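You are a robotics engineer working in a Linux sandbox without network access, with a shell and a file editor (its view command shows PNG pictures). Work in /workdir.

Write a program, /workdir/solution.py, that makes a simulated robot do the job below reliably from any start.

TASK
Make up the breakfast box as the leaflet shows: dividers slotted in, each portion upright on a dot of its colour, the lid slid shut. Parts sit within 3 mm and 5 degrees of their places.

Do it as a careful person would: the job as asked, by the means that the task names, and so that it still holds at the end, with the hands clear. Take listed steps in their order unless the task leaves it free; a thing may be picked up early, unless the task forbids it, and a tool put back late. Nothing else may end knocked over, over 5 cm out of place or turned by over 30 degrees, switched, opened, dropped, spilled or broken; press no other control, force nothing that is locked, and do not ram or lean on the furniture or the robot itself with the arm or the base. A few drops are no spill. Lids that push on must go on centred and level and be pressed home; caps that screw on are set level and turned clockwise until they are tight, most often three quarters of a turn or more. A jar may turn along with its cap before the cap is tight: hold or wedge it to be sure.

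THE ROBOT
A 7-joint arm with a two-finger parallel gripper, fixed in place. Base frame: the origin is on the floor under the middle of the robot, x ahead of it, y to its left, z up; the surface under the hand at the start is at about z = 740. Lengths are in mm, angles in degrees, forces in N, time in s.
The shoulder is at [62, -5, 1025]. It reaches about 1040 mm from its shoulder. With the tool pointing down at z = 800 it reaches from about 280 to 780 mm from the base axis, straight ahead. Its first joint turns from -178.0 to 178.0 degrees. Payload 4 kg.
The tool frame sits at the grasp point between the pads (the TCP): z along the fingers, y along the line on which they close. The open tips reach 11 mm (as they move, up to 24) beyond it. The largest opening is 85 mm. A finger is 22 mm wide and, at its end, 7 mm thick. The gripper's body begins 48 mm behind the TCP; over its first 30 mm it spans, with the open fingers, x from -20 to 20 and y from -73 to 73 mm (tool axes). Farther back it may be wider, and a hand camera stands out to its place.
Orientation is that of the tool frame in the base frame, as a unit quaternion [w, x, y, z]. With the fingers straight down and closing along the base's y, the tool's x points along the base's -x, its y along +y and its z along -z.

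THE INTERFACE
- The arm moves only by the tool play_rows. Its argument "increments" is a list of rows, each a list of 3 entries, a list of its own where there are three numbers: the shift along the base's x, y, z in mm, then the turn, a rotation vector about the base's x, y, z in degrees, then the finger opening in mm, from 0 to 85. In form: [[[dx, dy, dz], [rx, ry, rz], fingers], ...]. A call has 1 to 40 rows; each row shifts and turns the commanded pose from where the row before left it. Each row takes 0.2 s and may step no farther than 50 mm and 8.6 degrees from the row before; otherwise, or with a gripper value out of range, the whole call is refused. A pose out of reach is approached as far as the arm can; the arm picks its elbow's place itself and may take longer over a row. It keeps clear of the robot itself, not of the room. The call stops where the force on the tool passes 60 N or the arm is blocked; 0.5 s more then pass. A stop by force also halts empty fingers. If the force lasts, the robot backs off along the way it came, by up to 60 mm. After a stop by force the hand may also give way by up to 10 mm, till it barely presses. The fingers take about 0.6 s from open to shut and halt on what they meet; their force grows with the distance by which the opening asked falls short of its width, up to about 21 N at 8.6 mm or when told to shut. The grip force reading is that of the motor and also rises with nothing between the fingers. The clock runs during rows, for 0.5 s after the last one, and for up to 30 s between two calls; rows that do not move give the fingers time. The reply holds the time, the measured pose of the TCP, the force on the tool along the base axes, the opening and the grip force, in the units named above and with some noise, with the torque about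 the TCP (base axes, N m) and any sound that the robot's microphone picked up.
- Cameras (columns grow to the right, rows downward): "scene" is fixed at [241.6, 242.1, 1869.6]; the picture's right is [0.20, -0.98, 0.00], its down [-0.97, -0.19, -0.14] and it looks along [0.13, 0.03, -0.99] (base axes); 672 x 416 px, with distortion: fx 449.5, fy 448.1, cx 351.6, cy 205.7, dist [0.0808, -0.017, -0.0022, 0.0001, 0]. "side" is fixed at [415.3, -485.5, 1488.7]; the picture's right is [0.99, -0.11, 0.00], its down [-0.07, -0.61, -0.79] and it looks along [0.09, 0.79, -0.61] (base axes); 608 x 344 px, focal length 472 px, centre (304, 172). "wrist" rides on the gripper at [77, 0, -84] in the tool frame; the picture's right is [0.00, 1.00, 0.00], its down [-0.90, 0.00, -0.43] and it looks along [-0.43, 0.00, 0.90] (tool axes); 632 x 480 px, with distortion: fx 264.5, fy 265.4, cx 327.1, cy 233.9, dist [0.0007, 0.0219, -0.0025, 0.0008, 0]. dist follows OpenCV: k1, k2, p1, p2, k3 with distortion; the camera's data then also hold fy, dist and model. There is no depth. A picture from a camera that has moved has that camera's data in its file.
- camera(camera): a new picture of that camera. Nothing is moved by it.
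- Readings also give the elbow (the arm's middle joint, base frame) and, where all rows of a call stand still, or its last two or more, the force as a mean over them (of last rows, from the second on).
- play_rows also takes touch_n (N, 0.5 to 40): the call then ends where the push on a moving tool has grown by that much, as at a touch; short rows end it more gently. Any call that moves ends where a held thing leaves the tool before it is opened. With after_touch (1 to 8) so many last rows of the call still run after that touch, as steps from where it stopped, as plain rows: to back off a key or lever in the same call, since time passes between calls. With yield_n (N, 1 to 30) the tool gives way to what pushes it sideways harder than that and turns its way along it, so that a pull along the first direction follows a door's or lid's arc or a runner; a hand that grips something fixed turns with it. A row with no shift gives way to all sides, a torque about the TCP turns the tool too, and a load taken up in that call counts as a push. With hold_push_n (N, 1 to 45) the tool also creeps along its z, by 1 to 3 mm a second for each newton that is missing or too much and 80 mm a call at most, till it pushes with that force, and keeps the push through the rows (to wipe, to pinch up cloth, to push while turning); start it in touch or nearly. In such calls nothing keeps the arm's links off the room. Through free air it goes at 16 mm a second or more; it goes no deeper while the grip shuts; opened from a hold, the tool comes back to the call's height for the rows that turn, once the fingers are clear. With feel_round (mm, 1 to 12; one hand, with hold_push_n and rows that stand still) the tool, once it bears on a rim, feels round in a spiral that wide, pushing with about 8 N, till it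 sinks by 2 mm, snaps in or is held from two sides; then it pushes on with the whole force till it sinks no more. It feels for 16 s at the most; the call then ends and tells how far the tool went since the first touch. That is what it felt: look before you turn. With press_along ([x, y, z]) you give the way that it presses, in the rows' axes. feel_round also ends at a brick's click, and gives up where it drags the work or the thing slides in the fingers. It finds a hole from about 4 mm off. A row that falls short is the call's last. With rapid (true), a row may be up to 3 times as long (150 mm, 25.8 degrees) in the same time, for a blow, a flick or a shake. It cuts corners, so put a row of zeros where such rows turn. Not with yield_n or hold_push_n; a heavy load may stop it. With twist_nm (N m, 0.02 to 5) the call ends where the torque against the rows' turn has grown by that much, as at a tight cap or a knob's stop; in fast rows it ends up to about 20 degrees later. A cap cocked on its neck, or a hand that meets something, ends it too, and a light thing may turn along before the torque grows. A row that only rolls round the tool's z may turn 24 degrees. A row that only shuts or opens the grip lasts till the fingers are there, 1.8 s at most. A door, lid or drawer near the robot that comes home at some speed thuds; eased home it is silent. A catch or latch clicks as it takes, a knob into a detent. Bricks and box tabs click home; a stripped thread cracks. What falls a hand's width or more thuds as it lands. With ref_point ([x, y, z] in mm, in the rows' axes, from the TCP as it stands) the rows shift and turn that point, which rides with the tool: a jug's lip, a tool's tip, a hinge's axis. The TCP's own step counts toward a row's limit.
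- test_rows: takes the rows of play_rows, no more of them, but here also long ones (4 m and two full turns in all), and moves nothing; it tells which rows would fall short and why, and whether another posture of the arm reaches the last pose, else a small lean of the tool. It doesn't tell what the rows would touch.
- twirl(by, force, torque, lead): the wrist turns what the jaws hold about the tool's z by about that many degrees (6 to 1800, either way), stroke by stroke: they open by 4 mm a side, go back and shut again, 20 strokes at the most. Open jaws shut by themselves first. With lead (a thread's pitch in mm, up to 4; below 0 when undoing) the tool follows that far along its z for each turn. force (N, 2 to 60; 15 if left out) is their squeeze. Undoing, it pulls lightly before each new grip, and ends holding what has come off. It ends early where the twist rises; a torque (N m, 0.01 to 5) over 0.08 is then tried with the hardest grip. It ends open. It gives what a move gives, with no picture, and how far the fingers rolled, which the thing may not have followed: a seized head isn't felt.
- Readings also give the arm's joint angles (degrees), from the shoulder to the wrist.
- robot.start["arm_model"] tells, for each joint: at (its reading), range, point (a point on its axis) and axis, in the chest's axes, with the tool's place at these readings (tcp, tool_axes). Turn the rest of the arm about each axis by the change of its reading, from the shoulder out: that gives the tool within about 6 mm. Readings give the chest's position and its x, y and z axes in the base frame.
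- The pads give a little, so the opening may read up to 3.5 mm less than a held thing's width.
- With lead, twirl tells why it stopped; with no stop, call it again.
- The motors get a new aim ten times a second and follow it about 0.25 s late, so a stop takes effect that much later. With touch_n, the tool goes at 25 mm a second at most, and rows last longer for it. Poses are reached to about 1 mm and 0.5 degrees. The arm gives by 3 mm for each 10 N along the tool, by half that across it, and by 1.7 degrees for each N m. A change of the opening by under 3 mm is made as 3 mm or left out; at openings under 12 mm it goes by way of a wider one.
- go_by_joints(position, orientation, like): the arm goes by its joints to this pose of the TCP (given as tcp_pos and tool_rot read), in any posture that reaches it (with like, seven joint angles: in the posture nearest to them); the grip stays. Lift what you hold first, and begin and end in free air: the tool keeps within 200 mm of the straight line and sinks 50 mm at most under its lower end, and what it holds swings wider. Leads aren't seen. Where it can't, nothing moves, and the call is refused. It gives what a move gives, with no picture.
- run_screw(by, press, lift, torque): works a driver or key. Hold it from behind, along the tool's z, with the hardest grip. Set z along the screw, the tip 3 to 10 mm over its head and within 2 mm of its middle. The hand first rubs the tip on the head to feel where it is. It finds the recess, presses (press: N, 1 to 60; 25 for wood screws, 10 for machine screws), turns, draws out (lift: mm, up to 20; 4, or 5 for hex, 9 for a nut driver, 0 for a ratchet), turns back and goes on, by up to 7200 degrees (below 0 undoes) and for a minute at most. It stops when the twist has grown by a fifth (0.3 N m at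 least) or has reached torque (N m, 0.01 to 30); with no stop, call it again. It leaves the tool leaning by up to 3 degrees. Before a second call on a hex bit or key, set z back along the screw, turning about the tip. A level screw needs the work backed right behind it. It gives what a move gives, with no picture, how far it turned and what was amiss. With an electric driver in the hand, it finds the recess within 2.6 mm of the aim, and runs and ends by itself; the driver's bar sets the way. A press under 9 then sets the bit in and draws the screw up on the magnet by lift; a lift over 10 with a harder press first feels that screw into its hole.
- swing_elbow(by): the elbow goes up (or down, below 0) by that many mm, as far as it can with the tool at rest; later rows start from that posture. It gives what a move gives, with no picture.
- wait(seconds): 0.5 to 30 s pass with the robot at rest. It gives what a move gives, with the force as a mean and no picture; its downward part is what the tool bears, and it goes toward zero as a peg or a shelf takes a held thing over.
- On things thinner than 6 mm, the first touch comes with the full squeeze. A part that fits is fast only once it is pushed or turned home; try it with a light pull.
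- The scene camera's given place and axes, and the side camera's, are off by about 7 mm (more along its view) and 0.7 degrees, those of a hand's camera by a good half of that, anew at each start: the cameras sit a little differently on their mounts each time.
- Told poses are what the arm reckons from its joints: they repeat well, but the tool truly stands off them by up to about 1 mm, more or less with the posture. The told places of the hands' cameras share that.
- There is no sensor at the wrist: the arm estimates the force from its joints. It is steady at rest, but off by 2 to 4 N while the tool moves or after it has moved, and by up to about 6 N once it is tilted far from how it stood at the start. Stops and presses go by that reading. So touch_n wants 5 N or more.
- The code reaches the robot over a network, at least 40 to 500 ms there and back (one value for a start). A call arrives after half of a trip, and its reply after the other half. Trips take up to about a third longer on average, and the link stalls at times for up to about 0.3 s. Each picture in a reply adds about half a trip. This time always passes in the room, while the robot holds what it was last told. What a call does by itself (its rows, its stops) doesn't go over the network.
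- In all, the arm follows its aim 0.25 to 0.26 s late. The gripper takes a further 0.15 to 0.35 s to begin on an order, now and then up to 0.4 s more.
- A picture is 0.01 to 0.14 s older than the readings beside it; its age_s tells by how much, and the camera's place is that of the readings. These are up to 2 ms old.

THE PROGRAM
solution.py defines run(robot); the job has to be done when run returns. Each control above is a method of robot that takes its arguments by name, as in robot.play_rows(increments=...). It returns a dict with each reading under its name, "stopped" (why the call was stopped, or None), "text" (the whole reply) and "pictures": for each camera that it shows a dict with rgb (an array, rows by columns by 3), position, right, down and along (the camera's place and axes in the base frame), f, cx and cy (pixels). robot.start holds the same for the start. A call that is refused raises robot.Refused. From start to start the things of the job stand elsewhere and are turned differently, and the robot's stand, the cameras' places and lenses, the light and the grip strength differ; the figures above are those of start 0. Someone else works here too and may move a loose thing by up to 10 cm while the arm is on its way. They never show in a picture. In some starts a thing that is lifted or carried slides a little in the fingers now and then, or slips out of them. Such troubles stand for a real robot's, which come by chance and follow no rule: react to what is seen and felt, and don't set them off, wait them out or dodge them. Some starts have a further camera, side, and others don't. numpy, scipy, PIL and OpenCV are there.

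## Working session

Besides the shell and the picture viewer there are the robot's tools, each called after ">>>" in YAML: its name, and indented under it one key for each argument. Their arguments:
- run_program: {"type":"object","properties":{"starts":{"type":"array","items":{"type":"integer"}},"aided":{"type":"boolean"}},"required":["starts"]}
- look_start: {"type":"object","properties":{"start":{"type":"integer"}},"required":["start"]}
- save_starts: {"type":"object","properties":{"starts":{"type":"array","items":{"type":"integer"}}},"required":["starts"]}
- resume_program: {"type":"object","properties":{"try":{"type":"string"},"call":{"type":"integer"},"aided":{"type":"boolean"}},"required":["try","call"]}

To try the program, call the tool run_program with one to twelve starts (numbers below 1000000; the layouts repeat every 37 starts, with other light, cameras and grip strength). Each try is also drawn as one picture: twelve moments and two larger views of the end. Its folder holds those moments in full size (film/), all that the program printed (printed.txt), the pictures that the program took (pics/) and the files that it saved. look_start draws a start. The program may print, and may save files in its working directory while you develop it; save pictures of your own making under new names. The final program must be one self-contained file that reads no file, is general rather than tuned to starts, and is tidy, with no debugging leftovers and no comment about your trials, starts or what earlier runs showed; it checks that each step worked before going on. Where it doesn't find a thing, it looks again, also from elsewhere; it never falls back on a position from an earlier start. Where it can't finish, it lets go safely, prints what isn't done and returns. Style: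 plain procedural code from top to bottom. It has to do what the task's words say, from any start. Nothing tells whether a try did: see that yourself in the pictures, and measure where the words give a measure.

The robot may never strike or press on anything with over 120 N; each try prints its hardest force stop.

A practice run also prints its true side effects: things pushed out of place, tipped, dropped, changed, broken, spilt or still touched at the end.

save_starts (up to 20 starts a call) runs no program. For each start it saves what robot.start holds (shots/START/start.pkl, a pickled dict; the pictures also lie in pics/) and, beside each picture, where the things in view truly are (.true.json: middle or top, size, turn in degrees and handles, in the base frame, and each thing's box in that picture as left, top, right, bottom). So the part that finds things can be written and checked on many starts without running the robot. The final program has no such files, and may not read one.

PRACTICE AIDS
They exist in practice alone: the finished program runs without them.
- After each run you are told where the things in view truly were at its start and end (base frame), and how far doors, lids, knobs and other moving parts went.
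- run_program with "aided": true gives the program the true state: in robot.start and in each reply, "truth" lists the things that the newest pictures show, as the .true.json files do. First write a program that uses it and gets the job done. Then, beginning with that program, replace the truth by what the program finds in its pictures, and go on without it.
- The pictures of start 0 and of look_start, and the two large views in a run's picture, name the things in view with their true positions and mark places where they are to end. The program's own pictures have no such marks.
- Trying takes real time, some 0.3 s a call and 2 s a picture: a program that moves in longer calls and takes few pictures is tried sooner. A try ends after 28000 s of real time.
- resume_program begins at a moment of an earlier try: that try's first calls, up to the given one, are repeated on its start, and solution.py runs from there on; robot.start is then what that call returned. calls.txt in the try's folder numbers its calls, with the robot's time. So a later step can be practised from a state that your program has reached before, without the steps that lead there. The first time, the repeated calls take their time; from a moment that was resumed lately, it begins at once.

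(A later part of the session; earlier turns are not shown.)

View /workdir/v/a.png

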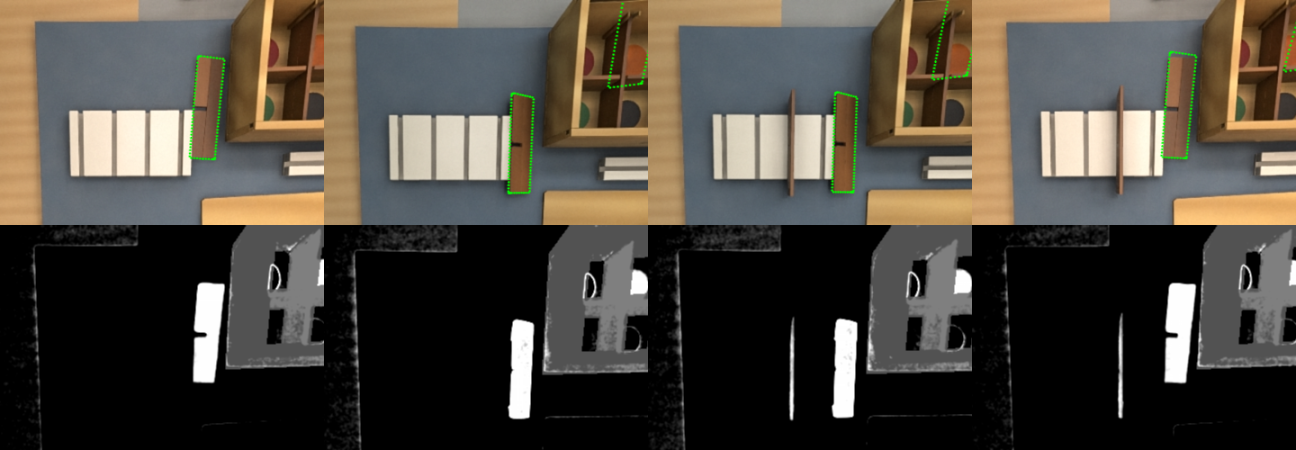

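```bash
cd /workdir && ls && wc -l src/*.py && cat build.sh && cat src/00_head.py src/10_geom.py src/20_arm.py
```

```text
__pycache__
build.sh
dev
mont.py
pics
runs
shots
solution.py
src
src_bak1
start0
stats_.py
v
   77 src/00_head.py
   66 src/10_geom.py
  209 src/20_arm.py
   53 src/25_clear.py
  281 src/30_cam.py
  192 src/40_box.py
   85 src/45_hunt.py
  138 src/50_dividers.py
  244 src/60_portion_sight.py
  212 src/70_portions.py
  226 src/80_lid.py
   30 src/90_run.py
 1813 total
#!/bin/sh
# concatenates the source parts (and optionally a dev file that overrides run) into solution.py
cd /workdir; cat src/*.py $@ > solution.py; python3 -m py_compile solution.py
"""Make up the breakfast box: dividers, back row, front row, sliding lid.

Lengths are in mm and angles in degrees. Once the box is found, all poses are
in the bench frame: the origin is in the middle of the box's floor as it first
stood, x runs along the box toward the end where the lid goes in, y toward the
back row, z up.
"""
import functools
import itertools
import math
from types import SimpleNamespace

import cv2
import numpy as np
from scipy.ndimage import gaussian_filter1d, map_coordinates
from scipy.optimize import least_squares, linear_sum_assignment
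from scipy.spatial.transform import Rotation

# The box and its parts.
FLOOR_IN_BASE = 755.2
MAT, TABLE = -6.0, -15.0
PITCH, DOT_RADIUS = 64.0, 19.0
INNER, WALL = np.array([158.0, 62.0]), 8.0
RIM, SILL = 61.5, 51.5
LONG, SHORT, THICK, HIGH = 315.0, 123.0, 4.0, 34.0
LID, HANDLE = np.array([324.0, 131.0, 5.0]), np.array([48.0, 15.0, 18.0])
GROOVE, LID_PLAY, LID_SHUT = 52.0, 0.8, 4.0
MOUTH = INNER[0] + WALL

# The dots in the leaflet's order: the back row, then the front row.
COLOURS = ["red", "orange", "purple", "brown", "yellow",
           "green", "black", "white", "white", "pink"]
DOTS = np.array([[(i - 2) * PITCH, side * PITCH / 2, 0.0]
                 for side in (1, -1) for i in range(5)])

# How each dot differs from the wood around it, in lightness, redness and yellowness.
DOT_SHADES = {"red": (-0.38, 0.5, -0.05), "orange": (-0.21, 0.14, 0.3), "purple": (-0.39, 0.09, -0.48),
              "brown": (-0.41, 0.08, -0.11), "yellow": (-0.03, 0.0, 0.3), "green": (-0.44, -0.52, -0.23),
              "black": (-0.85, -0.12, -0.35), "white": (0.32, -0.15, -0.39), "pink": (0.09, 0.13, -0.27)}

# Each surface's palest and deepest tone, against white and the picture's middle lightness.
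TONES = {"red": ((0.15, 0.35, 0.13), (-0.7, 1.25, 0.63)), "orange": ((0.3, 0.38, 0.52), (-0.35, 0.66, 1.6)),
         "purple": ((0.1, 0.12, -0.12), (-0.6, 0.5, -0.45)), "brown": ((-0.1, 0.16, 0.16), (-0.75, 0.35, 0.46)),
         "yellow": ((0.35, 0.09, 0.52), (-0.1, 0.15, 1.35)), "green": ((0.1, -0.2, 0.05), (-0.55, -0.6, 0.15)),
         "black": ((-0.1, -0.02, -0.04), (-1.4, 0.03, 0.02)), "white": ((0.75, -0.02, -0.04), (0.2, -0.04, -0.06)),
         "pink": ((0.5, 0.24, -0.02), (-0.1, 0.39, 0.02)), "mat": ((0.05, -0.13, -0.21), (-0.3, -0.21, -0.33)),
         "wood": ((0.35, 0.11, 0.25), (-0.1, 0.18, 0.4), (0.45, 0.12, 0.38), (-0.5, 0.27, 0.75))}

# The portions: radius and height by colour. Those in JARS have a white label and a rounded foot.
PORTIONS = {"red": (19.0, 46.0), "orange": (19.0, 46.0), "purple": (19.0, 46.0), "brown": (19.0, 46.0),
            "yellow": (18.5, 46.0), "green": (18.5, 44.0), "black": (18.5, 44.0),
            "white": (18.5, 40.0), "pink": (18.5, 40.0)}
JARS = ("red", "orange", "purple", "brown")
ROUNDING = {True: (1.5, 4.0), False: (0.5, 0.5)}
RELEASE = 3.5
PLAIN = 0.024

# The arm.
UPPER_ARM, FOREARM, WRIST_TO_TCP = 420.8, 314.3, 309.5
TRAVEL = 124.0
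# Sections of a finger: how far behind the tip, how thick from the pad's face, half the width.
FINGER = ([(back, 7.3, 11.0) for back in np.arange(0, 37, 3.5)]
          + [(back, 13.5, 7.0) for back in np.arange(8, 37, 3.5)]
          + [(40, 17.0, 13), (45, 24.5, 14), (50, 29.0, 14), (55, 33.7, 14), (63, 33.7, 18), (71, 33.7, 20)])
# Spheres round the gripper's body, its camera and the wrist: x, y, z and radius in the tool frame.
BODY = np.array([(0, -20, -68, 24), (0, 20, -68, 24), (0, 0, -105, 44), (0, 0, -140, 48), (0, 0, -190, 52),
                 (0, 0, -250, 60), (0, 0, -310, 72), (72, 0, -98, 32), (45, 0, -125, 30)], float)
X, Y, Z = np.eye(3)

arm = SimpleNamespace()
bench = SimpleNamespace(dividers=0, packed=0, portions=[None] * len(COLOURS), handled=set(), unseated=None, lid=None)


class Trouble(Exception):
    """A step that could not be done."""


# ---------------------------------------------------------------- geometry

def turn(vector):
    return Rotation.from_rotvec(vector, degrees=True).as_matrix()


def turn_of(R):
    return Rotation.from_matrix(R).as_rotvec(degrees=True)


def unit(v):
    return v / np.maximum(np.linalg.norm(v, axis=-1, keepdims=True), 1e-9)


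def wrap(angle, period=360.0):
    return (angle + period / 2) % period - period / 2


def heading(v):
    return math.degrees(math.atan2(v[1], v[0]))


def level(angle):
    """The level unit vector with this heading."""
    return np.array([math.cos(math.radians(angle)), math.sin(math.radians(angle)), 0.0])


def angle_between(a, b):
    return math.degrees(math.atan2(np.linalg.norm(np.cross(a, b)), np.dot(a, b)))


def tool_down(yaw, tilt=0.0):
    """Fingers down, the camera toward yaw; a positive tilt points them that way too."""
    return turn(Z * yaw) @ np.diag([1.0, -1.0, -1.0]) @ turn(Y * tilt)


def pose(p, R):
    return SimpleNamespace(p=np.array(p, float), R=np.array(R, float))


def chain(a, b):
    """Pose b, given in the frame of pose a, in a's own frame of reference."""
    return pose(a.p + a.R @ b.p, a.R @ b.R)


def inverse(a):
    return pose(-a.p @ a.R, a.R.T)


def shifted(a, shift):
    return pose(a.p + shift, a.R)


def nudged(a, x):
    """Pose a, shifted by x[:3] and turned by x[3:6] in its own axes."""
    return chain(a, pose(x[:3], turn(x[3:6])))


def place(a, points):
    return np.asarray(points) @ a.R.T + a.p


def local(a, points):
    return (np.asarray(points) - a.p) @ a.R


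# --------------------------------------------------------------------- arm

def start_arm(robot):
    model = robot.start["arm_model"]
    arm.robot = robot
    arm.base = pose(np.zeros(3), np.eye(3))
    arm.shoulder = np.array(robot.start["chest position"]) + [*model["point"][0][:2], model["point"][1][2]]
    arm.opening = 85.0
    arm.camera_error = np.zeros(6)
    arm.gain = np.ones(3, np.float32)
    arm.mounts = []
    arm.held = None
    note(robot.start)
    arm.aim = arm.at
    note_mount(robot.start["pictures"]["wrist"])


def note(reply):
    w, x, y, z = reply["tool_rot"]
    arm.reading = reply
    arm.at = chain(arm.base, pose(reply["tcp_pos"], Rotation.from_quat([x, y, z, w]).as_matrix()))
    arm.width = reply["gripper_width"]
    arm.force = arm.base.R @ reply["force"]


def use_frame(frame):
    """Reckon all poses from now on in this frame, which is given in the present one."""
    back = inverse(frame)
    arm.base, arm.aim, arm.at = (chain(back, a) for a in (arm.base, arm.aim, arm.at))


def shoulder():
    return place(arm.base, arm.shoulder)


def raised_arm(tool):
    """The upper arm and the forearm as vectors, with the elbow at its highest; None if out of reach."""
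    span = tool.p - WRIST_TO_TCP * tool.R[:, 2] - shoulder()
    length = np.linalg.norm(span)
    if length > UPPER_ARM + FOREARM - 1 or math.hypot(*span[:2]) < 240:
        return None
    along = span / length
    foot = (UPPER_ARM ** 2 - FOREARM ** 2 + length ** 2) / (2 * length)
    upper = foot * along + math.sqrt(UPPER_ARM ** 2 - foot ** 2) * unit(Z - along * along[2])
    return upper, span - upper


def reach_margin(tool, least_bend=2.0):
    """Degrees left to the nearest limit of elbow and wrist with the elbow up; below 0 if out of reach.

    The wrist has to stay bent downward: where it passes through straight, it flips.
    """
    z, links = tool.R[:, 2], raised_arm(tool)
    if links is None:
        return -90.0
    upper, fore = links
    elbow, wrist = angle_between(upper, fore), angle_between(fore, z)
    roll = angle_between(np.cross(z, np.cross(fore, z)), tool.R[:, 0])
    bend = math.degrees(math.atan2(np.cross(fore, z) @ unit(np.cross(upper, fore)), fore @ z))
    return min(elbow - 28, 135 - elbow, wrist - 20, 108 - wrist, 150 - roll, bend - least_bend)


def swing_and_yaw(tool, roll=0.0):
    """The tool's lean and its yaw, the yaw unwrapped so that the last joint lies near roll."""
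    z = tool.R[:, 2]
    swing = unit(np.cross(-Z, z)) * angle_between(-Z, z)
    ahead = heading(arm.base.R[:, 0])
    outward = ahead + wrap(heading(tool.p - WRIST_TO_TCP * z - shoulder()) - ahead)
    return swing, outward + roll + wrap(heading(turn(-swing) @ tool.R[:, 0]) - outward - roll)


def play(rows, **options):
    """Play rows of (shift, turn, opening); returns why they were stopped, or None."""
    for first in range(0, len(rows), 40):
        batch = rows[first:first + 40]
        note(arm.robot.play_rows(
            increments=[[(s @ arm.base.R).tolist(), (t @ arm.base.R).tolist(), float(g)] for s, t, g in batch],
            **options))
        for shift, rotation, arm.opening in batch:
            arm.aim = pose(arm.aim.p + shift, turn(rotation) @ arm.aim.R)
        stopped, error = arm.reading["stopped"], chain(inverse(arm.aim), arm.at)
        debug_lag(error)
        if np.linalg.norm(error.p) > 7 + 0.3 * np.linalg.norm(arm.force) or np.linalg.norm(turn_of(error.R)) > 5:
            stopped = stopped or "it fell short"
        if stopped:
            arm.aim = arm.at
        if arm.held and ("left the tool" in (stopped or "") or arm.width < arm.held.width - 5):
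            name, arm.held = arm.held.name, None
            raise Trouble(f"the {name} slipped out of the fingers")
        if stopped:
            return stopped
    return None


def rows_to(goal, start, opening, step, swivel):
    roll = arm.reading["joint angles"][6]
    swing0, yaw0 = swing_and_yaw(start, roll if start is arm.aim else 0.0)
    swing1, yaw1 = swing_and_yaw(goal)
    count = max(1, math.ceil(np.linalg.norm(goal.p - start.p) / step),
                math.ceil((abs(yaw1 - yaw0) + np.linalg.norm(swing1 - swing0)) / swivel))
    path = [turn(swing0 + (swing1 - swing0) * k) @ tool_down(yaw0 + (yaw1 - yaw0) * k)
            for k in np.linspace(0, 1, count + 1)]
    return [((goal.p - start.p) / count, turn_of(b @ a.T), opening) for a, b in zip(path, path[1:])]


def move(*goals, opening=None, step=40.0, swivel=8.0, **options):
    """Move the tool through these poses along straight lines; returns why it was stopped, or None."""
    opening = arm.opening if opening is None else opening
    rows = []
    for start, goal in zip((arm.aim, *goals), goals):
        rows += rows_to(goal, start, opening, step, swivel)
    return play(rows, **options)


def raise_elbow():
    """Keep the elbow up, away from the furniture."""
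    links = raised_arm(arm.aim)
    if links:
        sag = (shoulder() + links[0] - place(arm.base, arm.reading["elbow"]))[2]
        if sag > 12:
            note(arm.robot.swing_elbow(by=float(sag)))


def unwind():
    """High over the table, take up the usual posture again: elbow up, wrist bent down and not rolled."""
    move(shifted(arm.aim, Z * max(0.0, 200 - arm.aim.p[2])), step=20.0)
    ahead = heading(np.array([150.0, -120.0, 0.0]) - shoulder())
    tool = pose(shoulder() * [1, 1, 0] + 540 * level(ahead) + Z * 300, tool_down(ahead, 15.0))
    move(pose(tool.p, tool_down(heading(arm.aim.R[:, 0]))))
    raise_elbow()
    told = chain(inverse(arm.base), tool)
    x, y, z, w = Rotation.from_matrix(told.R).as_quat()
    note(arm.robot.go_by_joints(position=told.p.tolist(), orientation=[w, x, y, z],
                                like=[heading(told.p - arm.shoulder), 10, 0, 95, 0, 60, 0]))
    arm.aim = arm.at


def travel(goal, opening=None):
    """Go up, across and down to a pose, and get there in the usual posture."""
    for again in (True, False):
        height = max(TRAVEL, min(arm.aim.p[2], goal.p[2]))
        way = [shifted(a, Z * (height - a.p[2])) for a in (arm.aim, goal) if a.p[2] < height - 1]
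        if np.linalg.norm(goal.p - arm.aim.p) < 12:
            way = []
        stopped = move(*way, goal, opening=opening)
        if not stopped and arm.reading["joint angles"][5] > 0:
            return raise_elbow()
        debug("unwind", stopped, arm.reading["joint angles"])
        if again:
            unwind()
    raise Trouble(f"the arm did not get where it should: {stopped or 'its wrist flipped'}")


def set_fingers(opening):
    still = np.zeros(3)
    return play([(still, still, opening)] * 2)


def settle():
    """Let the arm come to rest, and bring the reckoned aim toward the measured pose."""
    note(arm.robot.wait(seconds=0.5))
    error = chain(inverse(arm.aim), arm.at)
    arm.aim = nudged(arm.aim, 0.3 * np.r_[error.p, turn_of(error.R)])


def lower(goal, height, force):
    """Come straight down to a pose, feeling for a touch over the last of the way; True if kept from it."""
    over = max(height, (arm.aim.p - goal.p)[2])
    stopped = (move(shifted(goal, Z * over), shifted(goal, Z * height), step=15.0)
               or move(goal, step=4.0, touch_n=force))
    return bool(stopped) and (arm.at.p - goal.p)[2] > 2.0


def grasp(name, solid, width, opening):
    """Shut the fingers on a thing of this width; solid is its shape in the tool's frame."""
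    set_fingers(opening)
    if abs(arm.width - width) > 4.5:
        raise Trouble(f"the {name} was missed")
    arm.held = SimpleNamespace(name=name, width=arm.width, origin=arm.aim, **vars(solid))


def release(gap):
    """Open the fingers by this much and draw them up."""
    opening, arm.held = arm.held.width + gap, None
    set_fingers(opening)
    move(shifted(arm.aim, Z * 40), step=6.0)


def free_hand():
    """Put a held thing back where it was taken, and bring the hand up and open."""
    if arm.held:
        origin = arm.held.origin
        travel(shifted(origin, Z * 70))
        lower(origin, 35.0, 10.0)
        release(6.0)
    move(shifted(arm.aim, Z * max(0.0, TRAVEL - arm.aim.p[2])), step=15.0)
    set_fingers(85.0)


def tool_for(at):
    """The tool's pose that brings the held thing to this pose."""
    return chain(at, inverse(arm.held.pose))


def tip_reach(opening):
    """How far the fingertips stand out beyond the TCP."""
    return float(np.interp(opening, [0, 20, 40, 60, 85], [23.6, 23.7, 22.0, 18.7, 10.7]))
```

```bash
cd /workdir && cat src/25_clear.py src/30_cam.py src/40_box.py
```

```text
# --------------------------------------------------------------- clearance

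def block(frame, centre, size):
    return SimpleNamespace(pose=chain(frame, pose(centre, np.eye(3))), half=np.array(size) / 2, round=False)


def can(frame, radius, height):
    return SimpleNamespace(pose=frame, half=np.array([radius, radius, height / 2]), round=True)


def held_solids(tool):
    """What the hand holds, with the tool at this pose."""
    if arm.held is None:
        return []
    return [SimpleNamespace(pose=chain(tool, arm.held.pose), half=arm.held.half, round=arm.held.round)]


def distance_to(solid, points):
    inside = local(solid.pose, points)
    if solid.round:
        beyond = np.stack([np.hypot(inside[..., 0], inside[..., 1]), np.abs(inside[..., 2])], -1) - solid.half[1:]
    else:
        beyond = np.abs(inside) - solid.half
    return np.linalg.norm(np.maximum(beyond, 0), axis=-1) + np.minimum(beyond.max(axis=-1), 0)


@functools.lru_cache(maxsize=None)
def hand_spheres(opening):
    tip = tip_reach(opening)
    fingers = [(x, side * (opening / 2 + out), tip - back, 0.0) for back, thick, half in FINGER
               for side in (1, -1) for out in (0.0, thick) for x in np.linspace(-half, half, 5)]
    return np.vstack([fingers, BODY])


def clearance(tool, opening, solids, ground=MAT):
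    """The least gap between the hand and these solids, the ground, the leaflet, or the walls and cabinet."""
    spheres = hand_spheres(opening)
    points, radii = place(tool, spheres[:, :3]), spheres[:, 3]
    x, y, z = points.T
    gaps = [z - np.where(radii > 0, MAT + 20, ground),
            np.where(np.abs(x) < 300, 95.0, 135.0) + 0.2 * np.minimum(z, 350.0) - y,
            x + 520.0,
            np.hypot(np.maximum(560.0 - x, 0), np.maximum(195.0 - z, 0))]
    gaps += [distance_to(solid, points) for solid in solids]
    return float(np.min(np.min(gaps, axis=0) - radii))


def reachable(tool):
    """Whether the arm can take this pose and also go straight up from it to travel."""
    above = shifted(tool, Z * max(0.0, TRAVEL - tool.p[2]))
    return min(reach_margin(tool), reach_margin(above)) > 0 and clearance(above, 85.0, []) > 5


# ----------------------------------------------------------------- cameras

def told_pose(picture):
    axes = np.array([picture["right"], picture["down"], picture["along"]]).T
    return pose(picture["position"], Rotation.from_matrix(axes).as_matrix())


def note_mount(picture):
    """Average the told place of the hand camera on the tool."""
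    arm.mounts.append(chain(inverse(arm.at), chain(arm.base, told_pose(picture))))
    arm.mount = pose(np.mean([m.p for m in arm.mounts], axis=0),
                     Rotation.from_matrix([m.R for m in arm.mounts]).mean().as_matrix())


def make_view(picture, on_hand):
    rgb = np.asarray(picture["rgb"], np.float32)[..., :3]
    view = SimpleNamespace(
        rgb=rgb, maps=None, told=told_pose(picture), on_hand=on_hand, width=arm.width,
        focal=np.array([picture["f"], picture.get("fy", picture["f"])]),
        centre=np.array([picture["cx"], picture["cy"]]),
        dist=np.array(picture.get("dist", np.zeros(5)), float))
    return aimed(view, arm.camera_error)


def aimed(view, camera_error):
    """The view with its camera and tool poses in the present frame."""
    told = chain(arm.base, view.told)
    view.camera = nudged(told, camera_error) if view.on_hand else told
    view.tool = chain(told, inverse(arm.mount)) if view.on_hand else None
    return view


def look():
    settle()
    picture = arm.robot.camera(camera="wrist")["pictures"]["wrist"]
    note_mount(picture)
    return make_view(picture, True)


def project(view, points):
    q = local(view.camera, points)
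    depth = np.maximum(q[..., 2], 1e-3)
    x, y = np.clip(q[..., 0] / depth, -1.7, 1.7), np.clip(q[..., 1] / depth, -1.7, 1.7)
    k1, k2, p1, p2, k3 = view.dist
    r = np.minimum(x * x + y * y, 3.0)
    radial = 1 + r * (k1 + r * (k2 + r * k3))
    return view.centre + view.focal * np.stack(
        [x * radial + 2 * p1 * x * y + p2 * (r + 2 * x * x),
         y * radial + 2 * p2 * x * y + p1 * (r + 2 * y * y)], axis=-1)


def in_sight(view, points):
    """Which points lie in the picture and not behind the gripper."""
    uv = project(view, points)
    seen = np.all((uv > 3) & (uv < np.array(view.rgb.shape[1::-1]) - 4), axis=-1)
    if view.on_hand:
        eye = local(view.tool, view.camera.p)
        q = local(view.tool, points)
        for side in np.linspace(-13.0, 13.0, 5):
            part = (eye[0] - side) / np.maximum(eye[0] - q[..., 0], 1e-3)
            hit = eye + part[..., None] * (q - eye)
            finger = (hit[..., 2] < tip_reach(view.width) + 3) & (np.abs(hit[..., 1]) > view.width / 2 - 2)
            seen &= ~((part < 1) & (finger | (hit[..., 2] < -35)))
    return seen


def seen_past(solids, margin=1.0):
    """A test like in_sight that also leaves out what these solids hide."""
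    def usable(view, points):
        seen = in_sight(view, points)
        for solid in solids:
            eye = local(solid.pose, view.camera.p)
            span = local(solid.pose, points) - eye + 1e-6
            near, far = (-solid.half - margin - eye) / span, (solid.half + margin - eye) / span
            enter, leave = np.minimum(near, far).max(axis=-1), np.maximum(near, far).min(axis=-1)
            seen &= (enter > leave) | (enter > 1) | (leave < 0)
        return seen
    return usable


def sample(image, uv):
    where = [uv[..., 1], uv[..., 0]]
    if image.ndim == 2:
        return map_coordinates(image, where, order=1, mode="nearest")
    return np.stack([sample(image[..., c], uv) for c in range(image.shape[2])], axis=-1)


def grid(low, high, cell, height):
    xs, ys = (np.arange(a, b, cell) for a, b in zip(low, high))
    return np.stack([*np.meshgrid(xs, ys), np.full((len(ys), len(xs)), float(height))], axis=-1)


def plan_view(view, image, points):
    """The image as seen from above on a grid of points, and which of them are in sight."""
    uv = project(view, points).astype(np.float32)
    return cv2.remap(image, uv, None, cv2.INTER_LINEAR), in_sight(view, points)


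def shade(rgb):
    """Colours as lightness, redness and yellowness, on a logarithmic scale."""
    r, g, b = np.moveaxis(np.log(np.asarray(rgb, np.float32) + 6), -1, 0)
    return np.stack([(r + g + b) / 3, r - g, (r + g) / 2 - b], axis=-1)


def unshade(tones):
    light, red, yellow = np.moveaxis(tones, -1, 0)
    return np.exp(np.stack([light + red / 2 + yellow / 3, light - red / 2 + yellow / 3, light - 2 * yellow / 3], -1)) - 6


def colour_maps(view):
    """For each kind of surface, how likely it is at each pixel; bright tones clip as they do in the picture."""
    if view.maps is None:
        spread = np.float32([0.2, 0.04, 0.06])
        tone = shade(cv2.GaussianBlur(view.rgb, (0, 0), 0.8) * arm.gain)
        middle = np.median(tone[:260, :, 0])
        pixels = (tone / spread).reshape(-1, 3)
        likes = {}
        for name, ends in TONES.items():
            tones = np.vstack([np.linspace(pale, deep, 12) + X * (middle + more)
                               for pale, deep in zip(ends[::2], ends[1::2]) for more in (-0.22, 0.0)])
            tones = shade(np.clip(unshade(tones), 0, 255 * arm.gain)) / spread
            gaps = np.min(np.sum(tones ** 2, axis=1)[:, None] - 2 * tones @ pixels.T, axis=0) + np.sum(pixels ** 2, axis=1)
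            likes[name] = ((1 + np.maximum(gaps, 0) / 4) ** -3).reshape(tone.shape[:2])
        total = sum(likes.values()) + 0.002
        view.maps = {name: like / total for name, like in likes.items()}
    return view.maps


def mean_plan(views, image_of, points):
    """The mean of the plan views of image_of(view) over the views that see each point."""
    plans = [plan_view(view, image_of(view), points) for view in views]
    return sum(image * seen for image, seen in plans) / np.maximum(sum(seen for _, seen in plans), 1)


def find_edges(view, image, outline, reach, least):
    """For each point of an outline the strongest edge within reach pixels across it.

    In a one-channel image only steps down toward the outside count. Returns the
    edges' pixels, the outline's normals and which points have an edge.
    """
    points, tangents, outward = outline
    uv = project(view, points)
    normals = unit(project(view, points + 0.5 * tangents) - uv)[:, ::-1] * [1, -1]
    normals *= np.where(np.sum(normals * (project(view, points + 0.5 * outward) - uv), axis=1) < 0, -1, 1)[:, None]
    steps = np.arange(-reach - 2, reach + 2.01, 0.5)
    slope = gaussian_filter1d(sample(image, uv[:, None] + normals[:, None] * steps[:, None]),
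                              1.5, axis=1, order=1, mode="nearest") * 2
    strength = np.linalg.norm(slope, axis=2) if image.ndim == 3 else -slope
    peak = (strength[:, 1:-1] >= strength[:, :-2]) & (strength[:, 1:-1] > strength[:, 2:])
    merit = strength[:, 1:-1] * peak * (np.abs(steps[1:-1]) <= reach) * (1 - 0.5 * (steps[1:-1] / reach) ** 2)
    best, rows = merit.argmax(axis=1) + 1, np.arange(len(uv))
    before, top, after = (strength[rows, best + k] for k in (-1, 0, 1))
    offset = steps[best] + 0.25 * np.clip((after - before) / np.maximum(2 * top - before - after, 1e-9), -1, 1)
    found = (merit.max(axis=1) > 0) & (top > least)
    return uv + normals * offset[:, None], normals, found


def sights_of(views, outline, usable=in_sight, channels=slice(3)):
    """What fit_outline needs of each view; outline(x, eye) gives points, tangents and outward directions."""
    return [(view, view.rgb[..., channels], outline, usable) for view in views]


def fit_outline(sights, spread, reaches, least=2.5):
    """Fit the numbers x of the sights' outlines to the edges in their pictures.

    spread tells how far each number is likely to lie from 0. Returns x and the share
    of the usable outline that has an edge right on it.
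    """
    spread = np.asarray(spread, float)
    x = np.zeros(len(spread))
    for reach in reaches:
        edges, expected = [], 0
        for view, image, outline, usable in sights:
            shape = outline(x, view.camera.p)
            seen = usable(view, shape[0]) & shape[2].any(axis=1)
            uv, normals, found = find_edges(view, image, shape, reach, least)
            edges.append((view, outline, uv, normals, found & seen))
            expected += seen.sum()

        def misses(x):
            return np.concatenate([np.sum((project(view, outline(x, view.camera.p)[0]) - uv) * normals, axis=1)[ok]
                                   for view, outline, uv, normals, ok in edges])

        def residuals(x):
            gaps, scale = misses(x), max(0.5, reach / 4)
            return np.r_[np.sign(gaps) * scale * np.sqrt(np.log1p((gaps / scale) ** 2)), x / spread]

        x = least_squares(residuals, x, x_scale=spread, max_nfev=12).x
    return x, np.sum(np.abs(misses(x)) < 1.0) / (expected + 8)


def line_outline(a, b, outward, spacing):
    a, b = np.array(a, float), np.array(b, float)
    count = max(2, round(np.linalg.norm(b - a) / spacing))
    points = a + (np.arange(count)[:, None] + 0.5) / count * (b - a)
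    return points, np.tile(unit(b - a), (count, 1)), np.tile(outward, (count, 1))


def ring_outline(centre, radius, count):
    angles = np.linspace(0, 2 * np.pi, count, endpoint=False)
    outward = np.stack([np.cos(angles), np.sin(angles), np.zeros(count)], axis=1)
    return centre + radius * outward, np.cross(Z, outward), outward


def block_outline(frame, size, eye, spacing):
    """The edges of a block; only those that bound its shape as seen from the eye point outward."""
    eye, half, axes = local(frame, eye), np.asarray(size) / 2, np.eye(3)
    edges = []
    for (i, j, k), a, b in itertools.product(((0, 1, 2), (1, 2, 0), (2, 0, 1)), (1, -1), (1, -1)):
        outward = a * axes[j] + b * axes[k]
        bounds = (a * eye[j] > half[j]) != (b * eye[k] > half[k])
        edges.append(line_outline((outward - axes[i]) * half, (outward + axes[i]) * half, outward * bounds,
                                  min(spacing, half[i] / 2)))
    return moved_outline(frame, joined(edges))


def joined(outlines):
    return tuple(np.concatenate(parts) for parts in zip(*outlines))


def moved_outline(frame, outline):
    points, tangents, outward = outline
    return place(frame, points), tangents @ frame.R.T, outward @ frame.R.T


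def best_matches(maps, patterns, points, yaws):
    """For each cell of a grid the best score and yaw of a pattern laid over the maps.

    Each map has its pattern, an array of (x, y, weight).
    """
    cell = points[0, 1, 0] - points[0, 0, 0]
    height, width = points.shape[:2]
    best = np.full((height, width), -np.inf, np.float32)
    best_yaw = np.zeros_like(best)
    pad = math.ceil(max(np.hypot(p[:, 0], p[:, 1]).max() for p in patterns) / cell) + 1
    maps = [np.pad(m.astype(np.float32), pad) for m in maps]
    for yaw in yaws:
        score = np.zeros_like(best)
        for image, pattern in zip(maps, patterns):
            spots = np.round(pattern[:, :2] @ turn(Z * yaw)[:2, :2].T / cell).astype(int) + pad
            for (col, row), weight in zip(spots, pattern[:, 2].astype(np.float32)):
                score += weight * image[row:row + height, col:col + width]
        best_yaw[score > best] = yaw
        best = np.maximum(best, score)
    return best, best_yaw


def peak_pose(scores, yaws, points):
    spot = np.unravel_index(scores.argmax(), scores.shape)
    return pose(points[spot], turn(Z * float(yaws[spot]))), float(scores[spot])


def peaks(scores, points, count, apart, least):
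    """The grid indices of the highest scores that lie this far apart."""
    scores = scores.copy()
    for _ in range(count):
        spot = np.unravel_index(scores.argmax(), scores.shape)
        if scores[spot] < least:
            return
        yield spot
        scores[np.linalg.norm(points - points[spot], axis=-1) < apart] = -np.inf


def viewpoint(target, distance, yaw, tilt):
    """The tool pose from which the hand camera sees the target a little above its picture's middle."""
    R = tool_down(yaw, tilt)
    gaze = arm.mount.R @ turn(X * 12.0) @ Z
    return pose(target - R @ (distance * gaze + arm.mount.p), R)


def look_at(target, distance, yaw=90.0, tilt=15.0):
    """Look at a target from the view nearest to the one asked for that the arm can take."""
    changes = itertools.product(range(-180, 180, 10), range(-20, 55, 5), range(0, 121, 20))
    for more, lean, farther in sorted(changes, key=lambda c: abs(c[0]) + 2 * abs(c[1] - tilt) + c[2] / 2):
        tool = viewpoint(np.asarray(target, float), distance + farther, yaw + more, lean)
        if tool.p[2] > 100 and reach_margin(tool, 20.0) > 2 and clearance(tool, 85.0, []) > 15:
            travel(tool)
            return look()
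    raise Trouble("there is no place to look from")


# ----------------------------------------------------------------- the box

def divider_size(index):
    return np.array([SHORT if index else LONG, THICK, HIGH])


def divider_slot(index):
    """Where the long divider (0) and the short ones (1 to 4) belong."""
    if index == 0:
        return chain(bench.box, pose(Z * HIGH / 2, np.eye(3)))
    return chain(bench.box, pose([(index - 2.5) * PITCH, 0, HIGH / 2], turn(Z * 90)))


def box_block():
    return block(bench.box, Z * RIM / 2, (*2 * (INNER + WALL), RIM))


def box_walls():
    (length, width), middle = INNER + WALL / 2, RIM / 2
    return [block(bench.box, (0, width, middle), (2 * length + WALL, WALL, RIM)),
            block(bench.box, (0, -width, middle), (2 * length + WALL, WALL, RIM)),
            block(bench.box, (-length, 0, middle), (WALL, 2 * width, RIM)),
            block(bench.box, (length, 0, SILL / 2), (WALL, 2 * width, SILL))]


def box_solids():
    """The box's walls and what has been put into it."""
    dividers = [block(divider_slot(index), np.zeros(3), divider_size(index)) for index in range(bench.dividers)]
    portions = [can(chain(bench.box, pose(dot + Z * PORTIONS[colour][1] / 2, np.eye(3))), *PORTIONS[colour])
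                for dot, colour in zip(DOTS[:bench.packed], COLOURS)]
    return box_walls() + dividers + portions


@functools.lru_cache(maxsize=None)
def dots_outline():
    return joined([ring_outline(dot, DOT_RADIUS, 24) for dot in DOTS])


def rim_outline(eye):
    """The edges of the box's rim; an outer edge counts only where the wall's outer face is out of view."""
    edges = []
    for side, (more, out) in itertools.product((1, -1), ((0.0, -1), (WALL, 1))):
        (x, y), end = INNER + more, SILL if side > 0 else RIM
        along, across = side * out * ((out < 0) | (side * eye[:2] < (x, y)))
        edges.append(line_outline((2 - x, side * y, RIM), (x - 8, side * y, RIM), Y * across, 4.0))
        edges.append(line_outline((side * x, 6 - y, end), (side * x, y - 6, end), X * along, 3.0))
    return joined(edges)


def spot_box(view, low, high, height, yaws):
    """The box's rough pose from its pattern of dots, and about how many dots bear it out."""
    points = grid(low, high, 4.0, height)
    image, seen = plan_view(view, cv2.blur(view.rgb, (2, 2)), points)
    image = np.clip(image, 0, 255).astype(np.uint8)
    contrast = shade(cv2.blur(image, (3, 3))) - shade(cv2.medianBlur(image, 19))
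    maps = [np.exp(-0.5 * np.sum(((contrast - DOT_SHADES[c]) / [0.2, 0.11, 0.15]) ** 2, axis=-1)) for c in COLOURS]
    maps = [cv2.dilate(cv2.blur(m * seen, (3, 3)), np.ones((3, 3))) for m in maps]
    patterns = [np.array([[x, y, 1.0]]) for x, y, _ in DOTS]
    return peak_pose(*best_matches(maps, patterns, points, yaws), points)


def outward_yaw(point):
    return heading(point - shoulder())


def find_box():
    """Find the box roughly, and set up the bench frame on it."""
    pictures, home = arm.robot.start["pictures"], arm.at
    for swing in (0.0, 45.0, -45.0, 90.0, -90.0, 0.0):
        if swing:
            spot = turn(Z * swing) @ home.p
            move(pose(spot, tool_down(heading(spot), 20.0)), step=20.0)
            pictures = {name: arm.robot.camera(camera=name)["pictures"][name] for name in pictures}
        found, score = max((spot_box(make_view(picture, name == "wrist"), (-500, -1000), (1100, 1000),
                                     FLOOR_IN_BASE, range(0, 360, 3)) for name, picture in pictures.items()),
                           key=lambda match: match[1])
        if score > 4.5:
            use_frame(found)
            bench.box = pose(np.zeros(3), np.eye(3))
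            return
    raise Trouble("the box was not found")


def fit_camera(views):
    """Measure the box and the hand camera's error together; returns the share of the dots' rims that fit."""
    spread = np.array([10, 10, 0.5, 2, 5, 5, 5, 0.5, 0.5, 0.5])

    def as_seen(x, view):
        error = chain(view.camera, inverse(nudged(view.camera, x[4:])))
        return chain(error, on_ground(bench.box, x))

    def dots_in(view):
        return sights_of([view], lambda x, eye: moved_outline(as_seen(x, view), dots_outline()),
                         seen_past(box_walls(), 4.0))[0]

    def accept(x):
        bench.box = on_ground(bench.box, x)
        arm.camera_error = arm.camera_error + x[4:]
        for view in views:
            aimed(view, arm.camera_error)

    yaws = heading(bench.box.R[:, 0]) + np.arange(-4, 4.1)
    spots = [(view, *spot_box(view, bench.box.p[:2] - (230, 140), bench.box.p[:2] + (230, 140), 0.0, yaws))
             for view in views]

    def misses(x):
        gaps = [(project(view, place(as_seen(x, view), DOTS)) - project(view, place(spot, DOTS))).ravel() / 8
                for view, spot, score in spots if score > 4]
        return np.concatenate([*gaps, x / spread])

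    accept(least_squares(misses, np.zeros(10), x_scale=spread, loss="soft_l1").x)
    for reaches in ((10, 7, 4), (3, 2, 2)):
        x, share = fit_outline([dots_in(view) for view in views], spread, reaches, 3.0)
        accept(x)
    return share


def balance_colours(views):
    """Take out the camera's colour cast: the dark dots never clip, and together they are nearly grey."""
    rings = [ring_outline(dot, 10.0, 12)[0] for dot, colour in zip(DOTS, COLOURS)
             if colour in ("purple", "brown", "green", "black")]
    dark = np.mean([np.log(np.median(np.vstack([sample(view.rgb, project(view, ring)) for view in views]), axis=0))
                    for ring in rings], axis=0)
    arm.gain = np.float32(np.exp(dark.mean() - dark + [0.02, -0.005, -0.015]))


def calibrate():
    """Look at the dots from all round, and put the bench frame on the box as measured."""
    ahead = outward_yaw(np.zeros(3))
    for _ in range(3):
        views = [look_at(bench.box.p, 330.0, ahead, 20.0)]
        bench.box, _ = spot_box(views[0], (-320, -240), (320, 240), 0.0, np.arange(-30, 30.1, 1.5))
        for along, distance, yaw, tilt in ((-60, 260, 110, 15), (0, 240, 50, 0), (0, 220, 0, 20),
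                                           (0, 240, -50, 25), (60, 260, -110, 5)):
            views.append(look_at(place(bench.box, X * along), distance, ahead + yaw, tilt))
        if fit_camera(views) > 0.7:
            use_frame(bench.box)
            bench.box = pose(np.zeros(3), np.eye(3))
            balance_colours([aimed(view, arm.camera_error) for view in views])
            return
    raise Trouble("the box's dots were not seen well")


def on_ground(at, x):
    return nudged(at, [*x[:3], 0, 0, x[3]])


def fit_box(views, at):
    """The box's pose fitted to its rim and to the dots that can be seen, and the share of them that fit."""
    bench.box = at

    def sights_in(view):
        hiding = held_solids(view.tool) + ([block(bench.lid, np.zeros(3), LID)] if bench.lid else [])
        edges = rim_outline(local(at, view.camera.p))
        return (sights_of([view], lambda x, eye: moved_outline(on_ground(at, x), edges), seen_past(hiding), 0)
                + sights_of([view], lambda x, eye: moved_outline(on_ground(at, x), dots_outline()),
                            seen_past(hiding + box_solids(), 3.0)))

    x, share = fit_outline([sight for view in views for sight in sights_in(view)],
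                           [2, 2, 0.4 * len(views), 0.7], (12, 7, 3, 2), 3.0)
    return on_ground(at, x), share


def spot_rim(view, near):
    """The box's rough pose from its rim alone, which shows as a light band."""
    points = grid(near.p[:2] - (320, 220), near.p[:2] + (320, 220), 2.0, RIM)
    light, seen = plan_view(view, np.log(view.rgb[..., 0] + 6), points)
    band = np.clip(cv2.blur(light, (3, 3)) - cv2.blur(light, (7, 7)), -0.08, 0.08) * seen
    x, y = INNER + WALL / 2
    pattern = np.array([(along, side, 1.0) for along in np.linspace(-x, x, 28) for side in (y, -y)]
                       + [(-x, across, 1.5) for across in np.linspace(-y, y, 12)])
    found, _ = peak_pose(*best_matches([band], [pattern], points, heading(near.R[:, 0]) + np.arange(-35, 35.1)), points)
    return shifted(found, Z * (near.p[2] - RIM))


def track_box(view=None):
    """Measure the box, which stands loose, in this view; without one, or if it is not there, look for it."""
    known = bench.box
    if view:
        bench.box, share = fit_box([view], known)
        if share > 0.6:
            return
    for distance, yaw, tilt in ((290.0, 0, 20), (380.0, 40, 25), (380.0, -40, 10)):
        view = look_at(known.p + Z * 30, distance, outward_yaw(known.p) + yaw, tilt)
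        for start in (known, spot_rim(view, known)):
            bench.box, share = fit_box([view], start)
            if share > 0.6:
                return
    bench.box = known
    raise Trouble("the box was lost from sight")
```

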